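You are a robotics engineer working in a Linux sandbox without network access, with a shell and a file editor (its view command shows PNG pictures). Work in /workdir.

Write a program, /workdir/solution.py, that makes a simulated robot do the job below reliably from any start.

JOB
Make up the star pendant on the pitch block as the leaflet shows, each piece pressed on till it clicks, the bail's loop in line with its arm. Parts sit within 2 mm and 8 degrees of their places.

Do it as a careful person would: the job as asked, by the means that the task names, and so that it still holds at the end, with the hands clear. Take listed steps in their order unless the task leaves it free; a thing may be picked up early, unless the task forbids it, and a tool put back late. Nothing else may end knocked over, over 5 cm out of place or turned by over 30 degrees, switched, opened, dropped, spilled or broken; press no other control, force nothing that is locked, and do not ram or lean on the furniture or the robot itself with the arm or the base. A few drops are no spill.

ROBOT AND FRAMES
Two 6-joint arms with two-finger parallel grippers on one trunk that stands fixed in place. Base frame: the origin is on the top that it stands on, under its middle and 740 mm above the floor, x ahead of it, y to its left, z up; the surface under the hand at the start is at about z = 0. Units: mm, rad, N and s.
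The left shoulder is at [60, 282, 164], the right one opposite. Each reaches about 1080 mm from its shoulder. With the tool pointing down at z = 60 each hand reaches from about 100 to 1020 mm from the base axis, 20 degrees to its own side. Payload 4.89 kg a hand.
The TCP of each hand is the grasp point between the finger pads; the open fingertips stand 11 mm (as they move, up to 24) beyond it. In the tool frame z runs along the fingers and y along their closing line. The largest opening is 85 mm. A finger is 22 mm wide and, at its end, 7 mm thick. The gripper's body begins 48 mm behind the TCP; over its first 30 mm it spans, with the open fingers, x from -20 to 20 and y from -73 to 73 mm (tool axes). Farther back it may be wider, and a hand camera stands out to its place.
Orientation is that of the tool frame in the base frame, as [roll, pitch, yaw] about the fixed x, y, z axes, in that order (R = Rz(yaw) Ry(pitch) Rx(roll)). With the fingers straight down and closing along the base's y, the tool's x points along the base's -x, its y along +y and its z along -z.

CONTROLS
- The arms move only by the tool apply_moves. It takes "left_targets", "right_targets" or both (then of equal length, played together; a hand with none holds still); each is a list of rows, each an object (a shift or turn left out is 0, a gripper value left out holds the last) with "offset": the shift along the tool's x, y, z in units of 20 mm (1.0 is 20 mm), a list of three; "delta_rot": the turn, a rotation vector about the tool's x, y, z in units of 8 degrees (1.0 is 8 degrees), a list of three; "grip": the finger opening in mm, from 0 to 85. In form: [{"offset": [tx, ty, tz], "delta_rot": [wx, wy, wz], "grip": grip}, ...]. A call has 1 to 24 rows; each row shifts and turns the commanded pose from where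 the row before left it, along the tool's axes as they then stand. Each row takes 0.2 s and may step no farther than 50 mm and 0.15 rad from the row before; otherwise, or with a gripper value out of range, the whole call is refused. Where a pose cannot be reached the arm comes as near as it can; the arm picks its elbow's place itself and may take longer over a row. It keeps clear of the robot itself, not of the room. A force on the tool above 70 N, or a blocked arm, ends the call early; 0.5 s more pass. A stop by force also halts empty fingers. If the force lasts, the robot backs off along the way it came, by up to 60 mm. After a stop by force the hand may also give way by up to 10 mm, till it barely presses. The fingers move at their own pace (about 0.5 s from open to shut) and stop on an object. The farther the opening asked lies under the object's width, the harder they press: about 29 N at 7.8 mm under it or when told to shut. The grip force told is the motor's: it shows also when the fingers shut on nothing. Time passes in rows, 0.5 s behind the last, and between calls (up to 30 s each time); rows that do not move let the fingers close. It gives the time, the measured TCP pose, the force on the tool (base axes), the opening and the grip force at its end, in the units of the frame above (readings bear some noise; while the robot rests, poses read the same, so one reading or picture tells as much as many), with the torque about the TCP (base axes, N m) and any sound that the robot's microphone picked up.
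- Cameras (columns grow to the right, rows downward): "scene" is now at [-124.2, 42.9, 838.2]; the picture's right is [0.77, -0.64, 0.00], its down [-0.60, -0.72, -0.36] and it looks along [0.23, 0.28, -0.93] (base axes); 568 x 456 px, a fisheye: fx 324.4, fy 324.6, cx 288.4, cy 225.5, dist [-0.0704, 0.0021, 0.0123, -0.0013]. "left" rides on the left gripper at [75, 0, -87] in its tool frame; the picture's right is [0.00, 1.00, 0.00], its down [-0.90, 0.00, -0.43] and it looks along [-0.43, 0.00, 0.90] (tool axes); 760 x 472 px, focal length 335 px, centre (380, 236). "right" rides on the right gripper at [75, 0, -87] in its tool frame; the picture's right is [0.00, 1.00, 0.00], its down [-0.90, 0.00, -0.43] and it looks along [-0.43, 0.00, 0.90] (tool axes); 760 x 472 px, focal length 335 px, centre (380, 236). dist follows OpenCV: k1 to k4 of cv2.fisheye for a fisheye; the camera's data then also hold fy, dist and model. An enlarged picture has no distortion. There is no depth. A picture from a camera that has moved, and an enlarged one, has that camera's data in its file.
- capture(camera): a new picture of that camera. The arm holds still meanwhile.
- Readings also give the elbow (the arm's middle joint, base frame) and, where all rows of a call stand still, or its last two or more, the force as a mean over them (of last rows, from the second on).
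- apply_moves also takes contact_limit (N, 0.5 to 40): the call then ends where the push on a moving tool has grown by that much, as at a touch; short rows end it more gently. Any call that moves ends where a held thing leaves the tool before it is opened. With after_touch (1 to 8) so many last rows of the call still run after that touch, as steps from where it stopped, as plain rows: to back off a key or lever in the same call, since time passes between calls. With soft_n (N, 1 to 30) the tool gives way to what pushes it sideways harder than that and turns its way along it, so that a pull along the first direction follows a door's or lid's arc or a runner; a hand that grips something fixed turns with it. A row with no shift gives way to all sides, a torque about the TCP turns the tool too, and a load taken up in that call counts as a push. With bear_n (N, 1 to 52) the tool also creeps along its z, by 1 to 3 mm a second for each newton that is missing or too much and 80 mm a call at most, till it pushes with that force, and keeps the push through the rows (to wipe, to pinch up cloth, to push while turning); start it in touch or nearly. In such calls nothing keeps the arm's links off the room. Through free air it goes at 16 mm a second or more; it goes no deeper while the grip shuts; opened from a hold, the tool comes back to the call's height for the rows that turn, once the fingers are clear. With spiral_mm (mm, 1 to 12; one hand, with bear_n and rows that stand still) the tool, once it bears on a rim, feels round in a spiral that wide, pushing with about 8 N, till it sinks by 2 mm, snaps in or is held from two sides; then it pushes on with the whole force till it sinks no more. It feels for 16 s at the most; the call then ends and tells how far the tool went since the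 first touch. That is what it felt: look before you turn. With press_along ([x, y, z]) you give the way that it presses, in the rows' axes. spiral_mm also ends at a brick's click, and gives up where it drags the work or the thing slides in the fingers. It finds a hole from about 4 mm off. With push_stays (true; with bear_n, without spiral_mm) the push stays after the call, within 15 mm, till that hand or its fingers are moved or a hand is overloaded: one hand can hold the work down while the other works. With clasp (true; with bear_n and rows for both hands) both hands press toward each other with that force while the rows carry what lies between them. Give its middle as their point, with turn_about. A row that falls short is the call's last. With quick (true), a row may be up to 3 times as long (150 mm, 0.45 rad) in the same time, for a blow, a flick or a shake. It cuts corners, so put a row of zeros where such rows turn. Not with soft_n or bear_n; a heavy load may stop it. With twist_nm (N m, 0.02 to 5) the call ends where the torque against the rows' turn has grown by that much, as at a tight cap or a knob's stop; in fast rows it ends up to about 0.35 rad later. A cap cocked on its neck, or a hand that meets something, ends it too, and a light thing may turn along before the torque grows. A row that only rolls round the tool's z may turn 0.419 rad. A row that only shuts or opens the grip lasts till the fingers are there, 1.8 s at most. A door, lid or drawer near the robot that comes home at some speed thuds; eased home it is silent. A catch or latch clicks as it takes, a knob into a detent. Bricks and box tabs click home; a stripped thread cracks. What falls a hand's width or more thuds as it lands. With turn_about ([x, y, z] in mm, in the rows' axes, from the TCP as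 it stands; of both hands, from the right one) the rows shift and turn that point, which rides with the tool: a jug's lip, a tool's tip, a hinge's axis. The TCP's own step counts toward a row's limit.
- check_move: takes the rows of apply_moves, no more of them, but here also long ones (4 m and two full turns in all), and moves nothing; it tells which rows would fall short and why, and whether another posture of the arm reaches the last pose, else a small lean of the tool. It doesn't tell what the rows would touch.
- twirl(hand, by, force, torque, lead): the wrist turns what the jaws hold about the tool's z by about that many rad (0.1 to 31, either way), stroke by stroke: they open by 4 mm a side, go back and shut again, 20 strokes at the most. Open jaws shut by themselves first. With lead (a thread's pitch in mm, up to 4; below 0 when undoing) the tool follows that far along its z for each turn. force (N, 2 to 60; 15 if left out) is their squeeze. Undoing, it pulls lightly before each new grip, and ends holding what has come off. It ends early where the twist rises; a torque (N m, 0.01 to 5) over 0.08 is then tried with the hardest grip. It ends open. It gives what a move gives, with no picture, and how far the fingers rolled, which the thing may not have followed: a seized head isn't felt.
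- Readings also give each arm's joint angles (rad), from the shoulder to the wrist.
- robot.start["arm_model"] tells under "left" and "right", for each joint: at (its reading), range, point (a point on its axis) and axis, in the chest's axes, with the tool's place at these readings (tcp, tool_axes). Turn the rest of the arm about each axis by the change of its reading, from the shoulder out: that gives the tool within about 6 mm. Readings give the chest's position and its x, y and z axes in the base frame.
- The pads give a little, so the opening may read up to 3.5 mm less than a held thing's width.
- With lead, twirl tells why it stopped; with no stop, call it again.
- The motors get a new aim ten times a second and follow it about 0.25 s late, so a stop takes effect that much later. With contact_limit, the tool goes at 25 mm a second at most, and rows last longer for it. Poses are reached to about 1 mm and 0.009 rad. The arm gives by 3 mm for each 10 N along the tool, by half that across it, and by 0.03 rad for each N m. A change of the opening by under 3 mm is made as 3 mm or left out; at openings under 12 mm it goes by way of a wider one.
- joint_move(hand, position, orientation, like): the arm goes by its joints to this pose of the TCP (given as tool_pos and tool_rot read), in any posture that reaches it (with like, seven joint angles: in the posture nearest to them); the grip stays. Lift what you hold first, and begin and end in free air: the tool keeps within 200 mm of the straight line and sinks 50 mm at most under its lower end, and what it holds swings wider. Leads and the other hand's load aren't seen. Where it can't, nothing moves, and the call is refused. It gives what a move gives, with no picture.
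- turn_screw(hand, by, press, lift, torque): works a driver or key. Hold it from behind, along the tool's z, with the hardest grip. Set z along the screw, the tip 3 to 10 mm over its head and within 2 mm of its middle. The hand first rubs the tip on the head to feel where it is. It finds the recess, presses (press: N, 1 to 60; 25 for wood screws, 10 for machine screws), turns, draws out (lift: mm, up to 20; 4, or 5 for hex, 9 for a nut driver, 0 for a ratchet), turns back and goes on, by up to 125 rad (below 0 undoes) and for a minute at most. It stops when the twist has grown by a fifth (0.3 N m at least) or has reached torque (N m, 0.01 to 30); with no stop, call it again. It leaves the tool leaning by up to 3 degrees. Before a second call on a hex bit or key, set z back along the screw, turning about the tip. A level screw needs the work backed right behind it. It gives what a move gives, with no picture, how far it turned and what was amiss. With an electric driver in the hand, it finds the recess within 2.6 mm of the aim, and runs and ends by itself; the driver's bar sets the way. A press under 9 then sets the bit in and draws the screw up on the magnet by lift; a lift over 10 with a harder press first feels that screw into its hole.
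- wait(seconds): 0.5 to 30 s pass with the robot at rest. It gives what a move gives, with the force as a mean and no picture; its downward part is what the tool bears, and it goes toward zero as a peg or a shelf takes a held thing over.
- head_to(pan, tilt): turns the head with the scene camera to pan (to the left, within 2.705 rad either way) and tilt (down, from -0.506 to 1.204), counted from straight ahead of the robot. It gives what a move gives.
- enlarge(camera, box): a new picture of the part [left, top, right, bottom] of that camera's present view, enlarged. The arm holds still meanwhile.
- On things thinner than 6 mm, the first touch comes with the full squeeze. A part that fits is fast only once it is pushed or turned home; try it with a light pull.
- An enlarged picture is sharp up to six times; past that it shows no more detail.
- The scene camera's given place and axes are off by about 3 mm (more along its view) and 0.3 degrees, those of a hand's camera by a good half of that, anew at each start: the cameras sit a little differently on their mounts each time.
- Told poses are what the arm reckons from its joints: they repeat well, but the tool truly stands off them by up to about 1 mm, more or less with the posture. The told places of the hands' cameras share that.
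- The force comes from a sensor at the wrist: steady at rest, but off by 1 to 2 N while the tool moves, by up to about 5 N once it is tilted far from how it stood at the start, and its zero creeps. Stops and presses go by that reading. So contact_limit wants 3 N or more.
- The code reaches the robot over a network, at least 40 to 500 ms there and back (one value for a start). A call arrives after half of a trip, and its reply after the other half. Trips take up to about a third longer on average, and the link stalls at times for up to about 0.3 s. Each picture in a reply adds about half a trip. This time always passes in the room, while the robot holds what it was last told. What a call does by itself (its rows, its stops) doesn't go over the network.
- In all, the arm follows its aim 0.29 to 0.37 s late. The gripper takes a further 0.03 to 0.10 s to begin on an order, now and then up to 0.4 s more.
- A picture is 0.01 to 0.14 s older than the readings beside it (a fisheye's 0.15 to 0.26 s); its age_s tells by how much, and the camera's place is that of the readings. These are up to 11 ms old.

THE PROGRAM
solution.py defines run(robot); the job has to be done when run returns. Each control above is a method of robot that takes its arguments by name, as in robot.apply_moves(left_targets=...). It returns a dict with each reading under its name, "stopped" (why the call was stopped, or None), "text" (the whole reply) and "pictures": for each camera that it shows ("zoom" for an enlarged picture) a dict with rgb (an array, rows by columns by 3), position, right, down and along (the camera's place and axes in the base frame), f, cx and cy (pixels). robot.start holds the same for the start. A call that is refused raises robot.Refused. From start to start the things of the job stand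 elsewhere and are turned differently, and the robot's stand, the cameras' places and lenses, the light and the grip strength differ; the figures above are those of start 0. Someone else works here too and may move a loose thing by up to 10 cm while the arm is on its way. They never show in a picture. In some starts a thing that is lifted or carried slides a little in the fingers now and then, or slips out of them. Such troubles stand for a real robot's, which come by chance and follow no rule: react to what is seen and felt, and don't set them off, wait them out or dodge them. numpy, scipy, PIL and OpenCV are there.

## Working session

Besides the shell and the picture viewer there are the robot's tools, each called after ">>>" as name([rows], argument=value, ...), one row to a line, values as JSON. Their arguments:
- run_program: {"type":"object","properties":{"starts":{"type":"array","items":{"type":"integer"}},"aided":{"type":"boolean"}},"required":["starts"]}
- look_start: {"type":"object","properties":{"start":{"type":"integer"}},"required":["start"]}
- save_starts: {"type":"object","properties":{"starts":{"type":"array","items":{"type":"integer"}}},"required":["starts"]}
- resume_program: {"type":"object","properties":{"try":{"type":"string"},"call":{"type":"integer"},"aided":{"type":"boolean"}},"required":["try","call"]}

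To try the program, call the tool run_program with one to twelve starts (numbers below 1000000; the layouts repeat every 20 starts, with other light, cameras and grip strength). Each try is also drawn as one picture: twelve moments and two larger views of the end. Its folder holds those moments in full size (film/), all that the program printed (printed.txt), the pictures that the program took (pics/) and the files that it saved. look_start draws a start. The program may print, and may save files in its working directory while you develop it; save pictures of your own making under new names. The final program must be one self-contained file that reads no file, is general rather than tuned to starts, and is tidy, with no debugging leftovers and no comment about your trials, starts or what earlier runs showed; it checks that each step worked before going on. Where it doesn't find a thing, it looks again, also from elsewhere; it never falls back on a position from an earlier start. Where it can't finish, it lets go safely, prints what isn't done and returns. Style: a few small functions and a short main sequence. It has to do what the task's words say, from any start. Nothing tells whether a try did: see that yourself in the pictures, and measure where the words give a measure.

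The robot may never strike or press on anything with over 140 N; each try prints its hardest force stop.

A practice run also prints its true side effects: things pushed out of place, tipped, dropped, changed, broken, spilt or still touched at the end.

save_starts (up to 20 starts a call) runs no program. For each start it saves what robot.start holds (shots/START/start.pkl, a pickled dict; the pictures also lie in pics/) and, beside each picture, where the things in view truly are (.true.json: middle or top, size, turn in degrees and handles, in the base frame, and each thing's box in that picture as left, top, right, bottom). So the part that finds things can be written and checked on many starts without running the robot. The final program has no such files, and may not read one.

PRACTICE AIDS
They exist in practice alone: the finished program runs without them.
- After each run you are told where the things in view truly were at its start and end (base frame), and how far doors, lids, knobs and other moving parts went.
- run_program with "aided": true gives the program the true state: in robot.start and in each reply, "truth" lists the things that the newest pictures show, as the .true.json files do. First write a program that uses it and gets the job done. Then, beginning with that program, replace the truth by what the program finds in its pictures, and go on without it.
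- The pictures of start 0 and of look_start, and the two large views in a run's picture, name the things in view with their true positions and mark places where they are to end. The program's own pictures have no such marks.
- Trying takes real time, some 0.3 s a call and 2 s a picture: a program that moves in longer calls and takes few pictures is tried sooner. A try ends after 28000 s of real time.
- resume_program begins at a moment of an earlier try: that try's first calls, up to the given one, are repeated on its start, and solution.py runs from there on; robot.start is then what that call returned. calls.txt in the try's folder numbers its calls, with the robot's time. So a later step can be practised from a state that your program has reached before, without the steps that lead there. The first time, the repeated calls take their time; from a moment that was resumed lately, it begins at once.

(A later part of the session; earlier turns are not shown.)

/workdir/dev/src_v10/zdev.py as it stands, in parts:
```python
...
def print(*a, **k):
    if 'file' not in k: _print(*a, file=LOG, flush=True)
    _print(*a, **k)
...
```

View /workdir/pics/w.png

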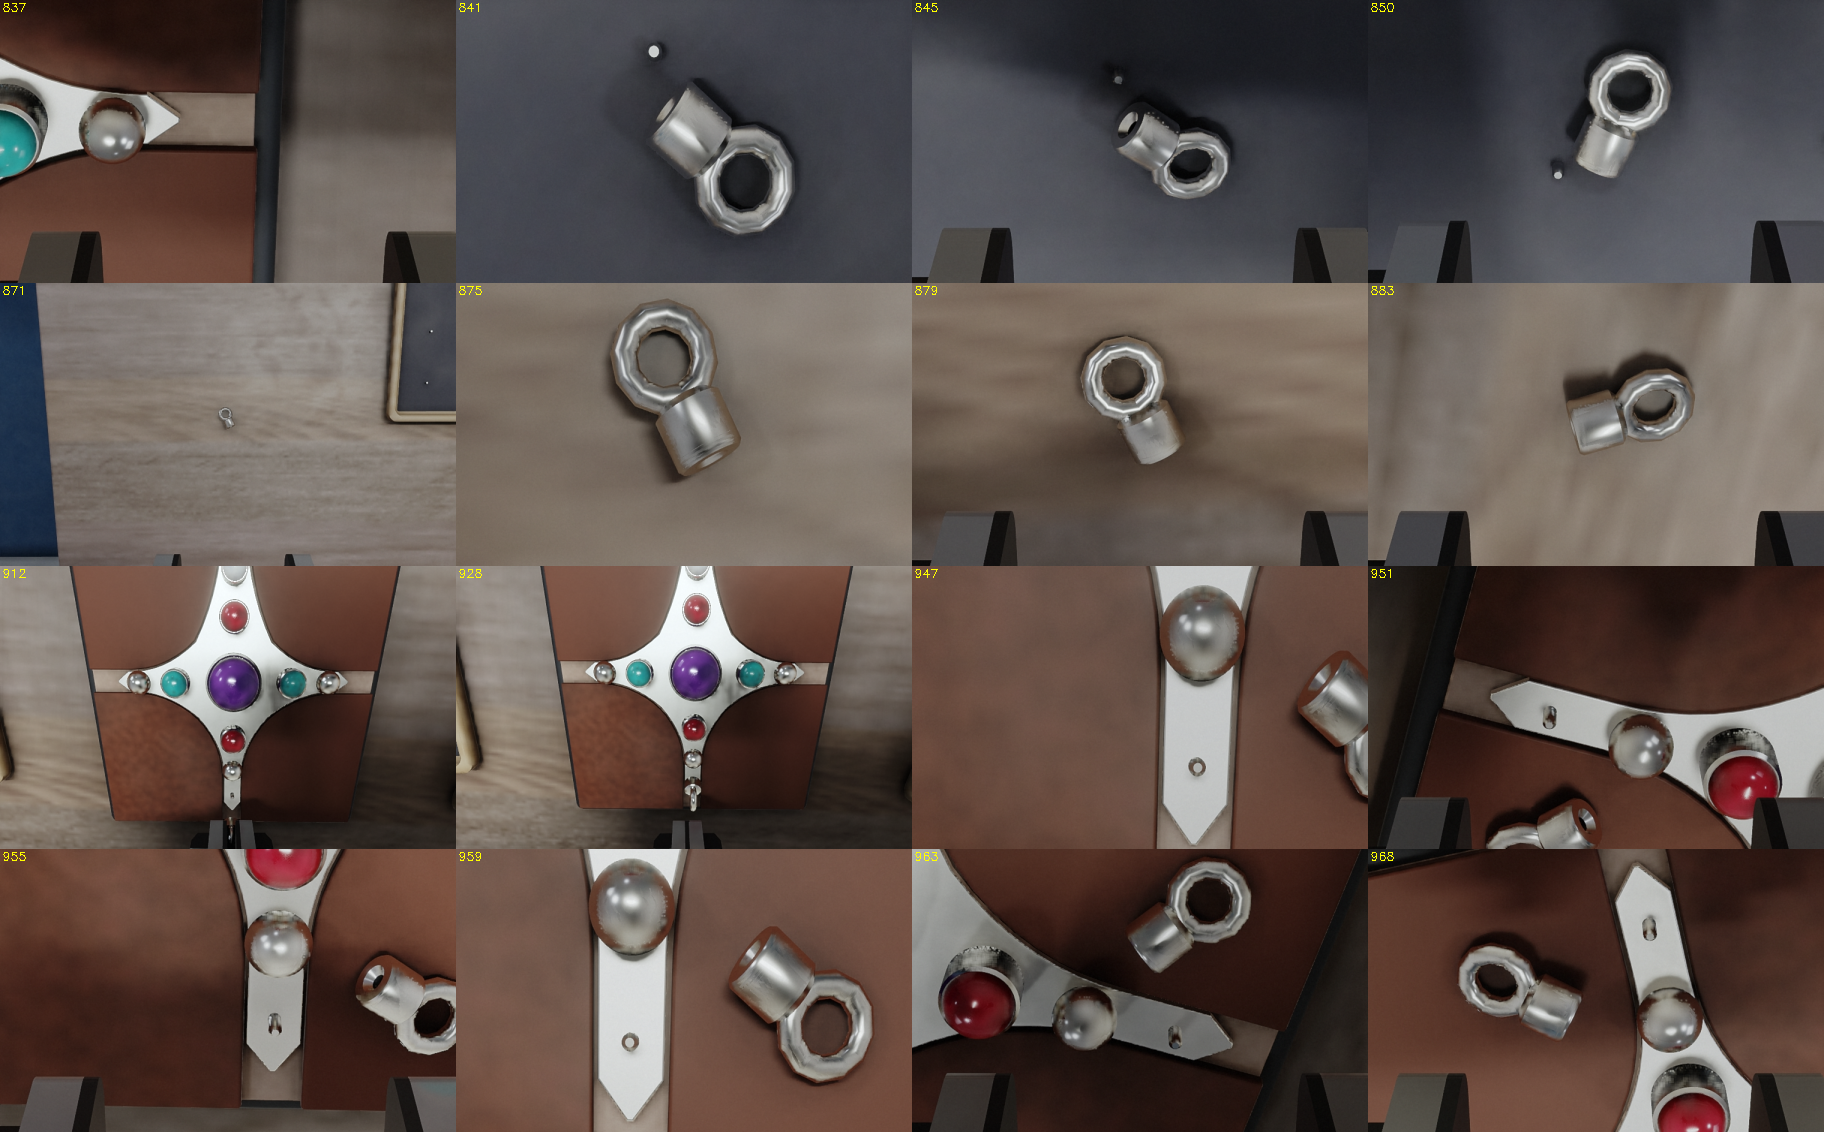

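```bash
cd /workdir; cat > solution.py <<'E'
def run(robot):
    print(robot.start.get("stopped"))
    print(robot.start["text"][:900])
E
```

```text
(no output)
```

>>> resume_program(try="050_start620", call=878)

```text
start 620: the program ran to its end; ended at 1345 s after 0 calls; force stops 1, the hardest at 70 N; side effects: star block is still touched; star plate is still touched; picture: runs/051_start620/film.png
truly, at the start (base frame, mm): pitch block middle [312.0, 141.0, 12.0], turned -87.0 degrees; big silver star middle [303.0, 343.0, 17.0], turned -91.0 degrees; leaflet middle [535.0, 170.0, 133.0], turned -89.0 degrees
truly, at the end (base frame, mm): pitch block middle [312.0, 142.0, 12.0], turned -87.0 degrees; big silver star middle [313.0, 142.0, 26.0], turned -87.0 degrees; leaflet middle [535.0, 170.0, 133.0], turned -89.0 degrees; plate tray middle [304.0, 343.0, 7.0], turned -91.0 degrees; stone tray middle [303.0, -75.0, 7.0], turned -90.0 degrees
None
time_s: 1345.3
left_tool_pos: [377.6, 140.1, 47.5]
left_tool_rot: [-3.136, 0.0, -3.081]
left_ft_force: [1.4, -2.3, 4.3]
left_mean force: [0.6, -2.14, 9.58]
left_torque: [0.07, -0.12, 0.02]
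left_width: 0.0
left_gripper_force: 0.1
left_joint angles: [0.398, 0.106, 0.0, 2.325, 2.435, 1.567, 0.461]
left_elbow: [99.1, 395.9, 587.0]
right_tool_pos: [329.3, -299.4, 299.9]
right_tool_rot: [-3.14, -0.002, 3.136]
right_ft_force: [-0.5, -0.7, -0.4]
right_mean force: [-0.32, -0.64, -0.39]
right_torque: [0.09, -0.03, 0.02]
right_width: 20.1
right_gripper_force: 0.1
right_joint angles: [-0.049, -0.565, 0.0, 2.086, 1.518, 1.573, -0.044]
right_elbow: [-166.9, -401.9, 523.0]
left joints allow a turn about the tool's z of: [3.491, -2.443]
chest position: [0.0, 0.1, 164.0]
chest axes: [[1.0, 0.0, 0.0], [0.0, 1.0, 0.0], [0.0, 0.0, 1.0]]
head pan, tilt: [0.112, 0.932]
stops so far: 1, the hardest at 70 N
```

```bash
cd /workdir; cp dev/final_v10.py solution.py; cmp solution.py runs/050_start620/solution.py && echo "restored: identical to the file of the last run"
```

```text
restored: identical to the file of the last run
```

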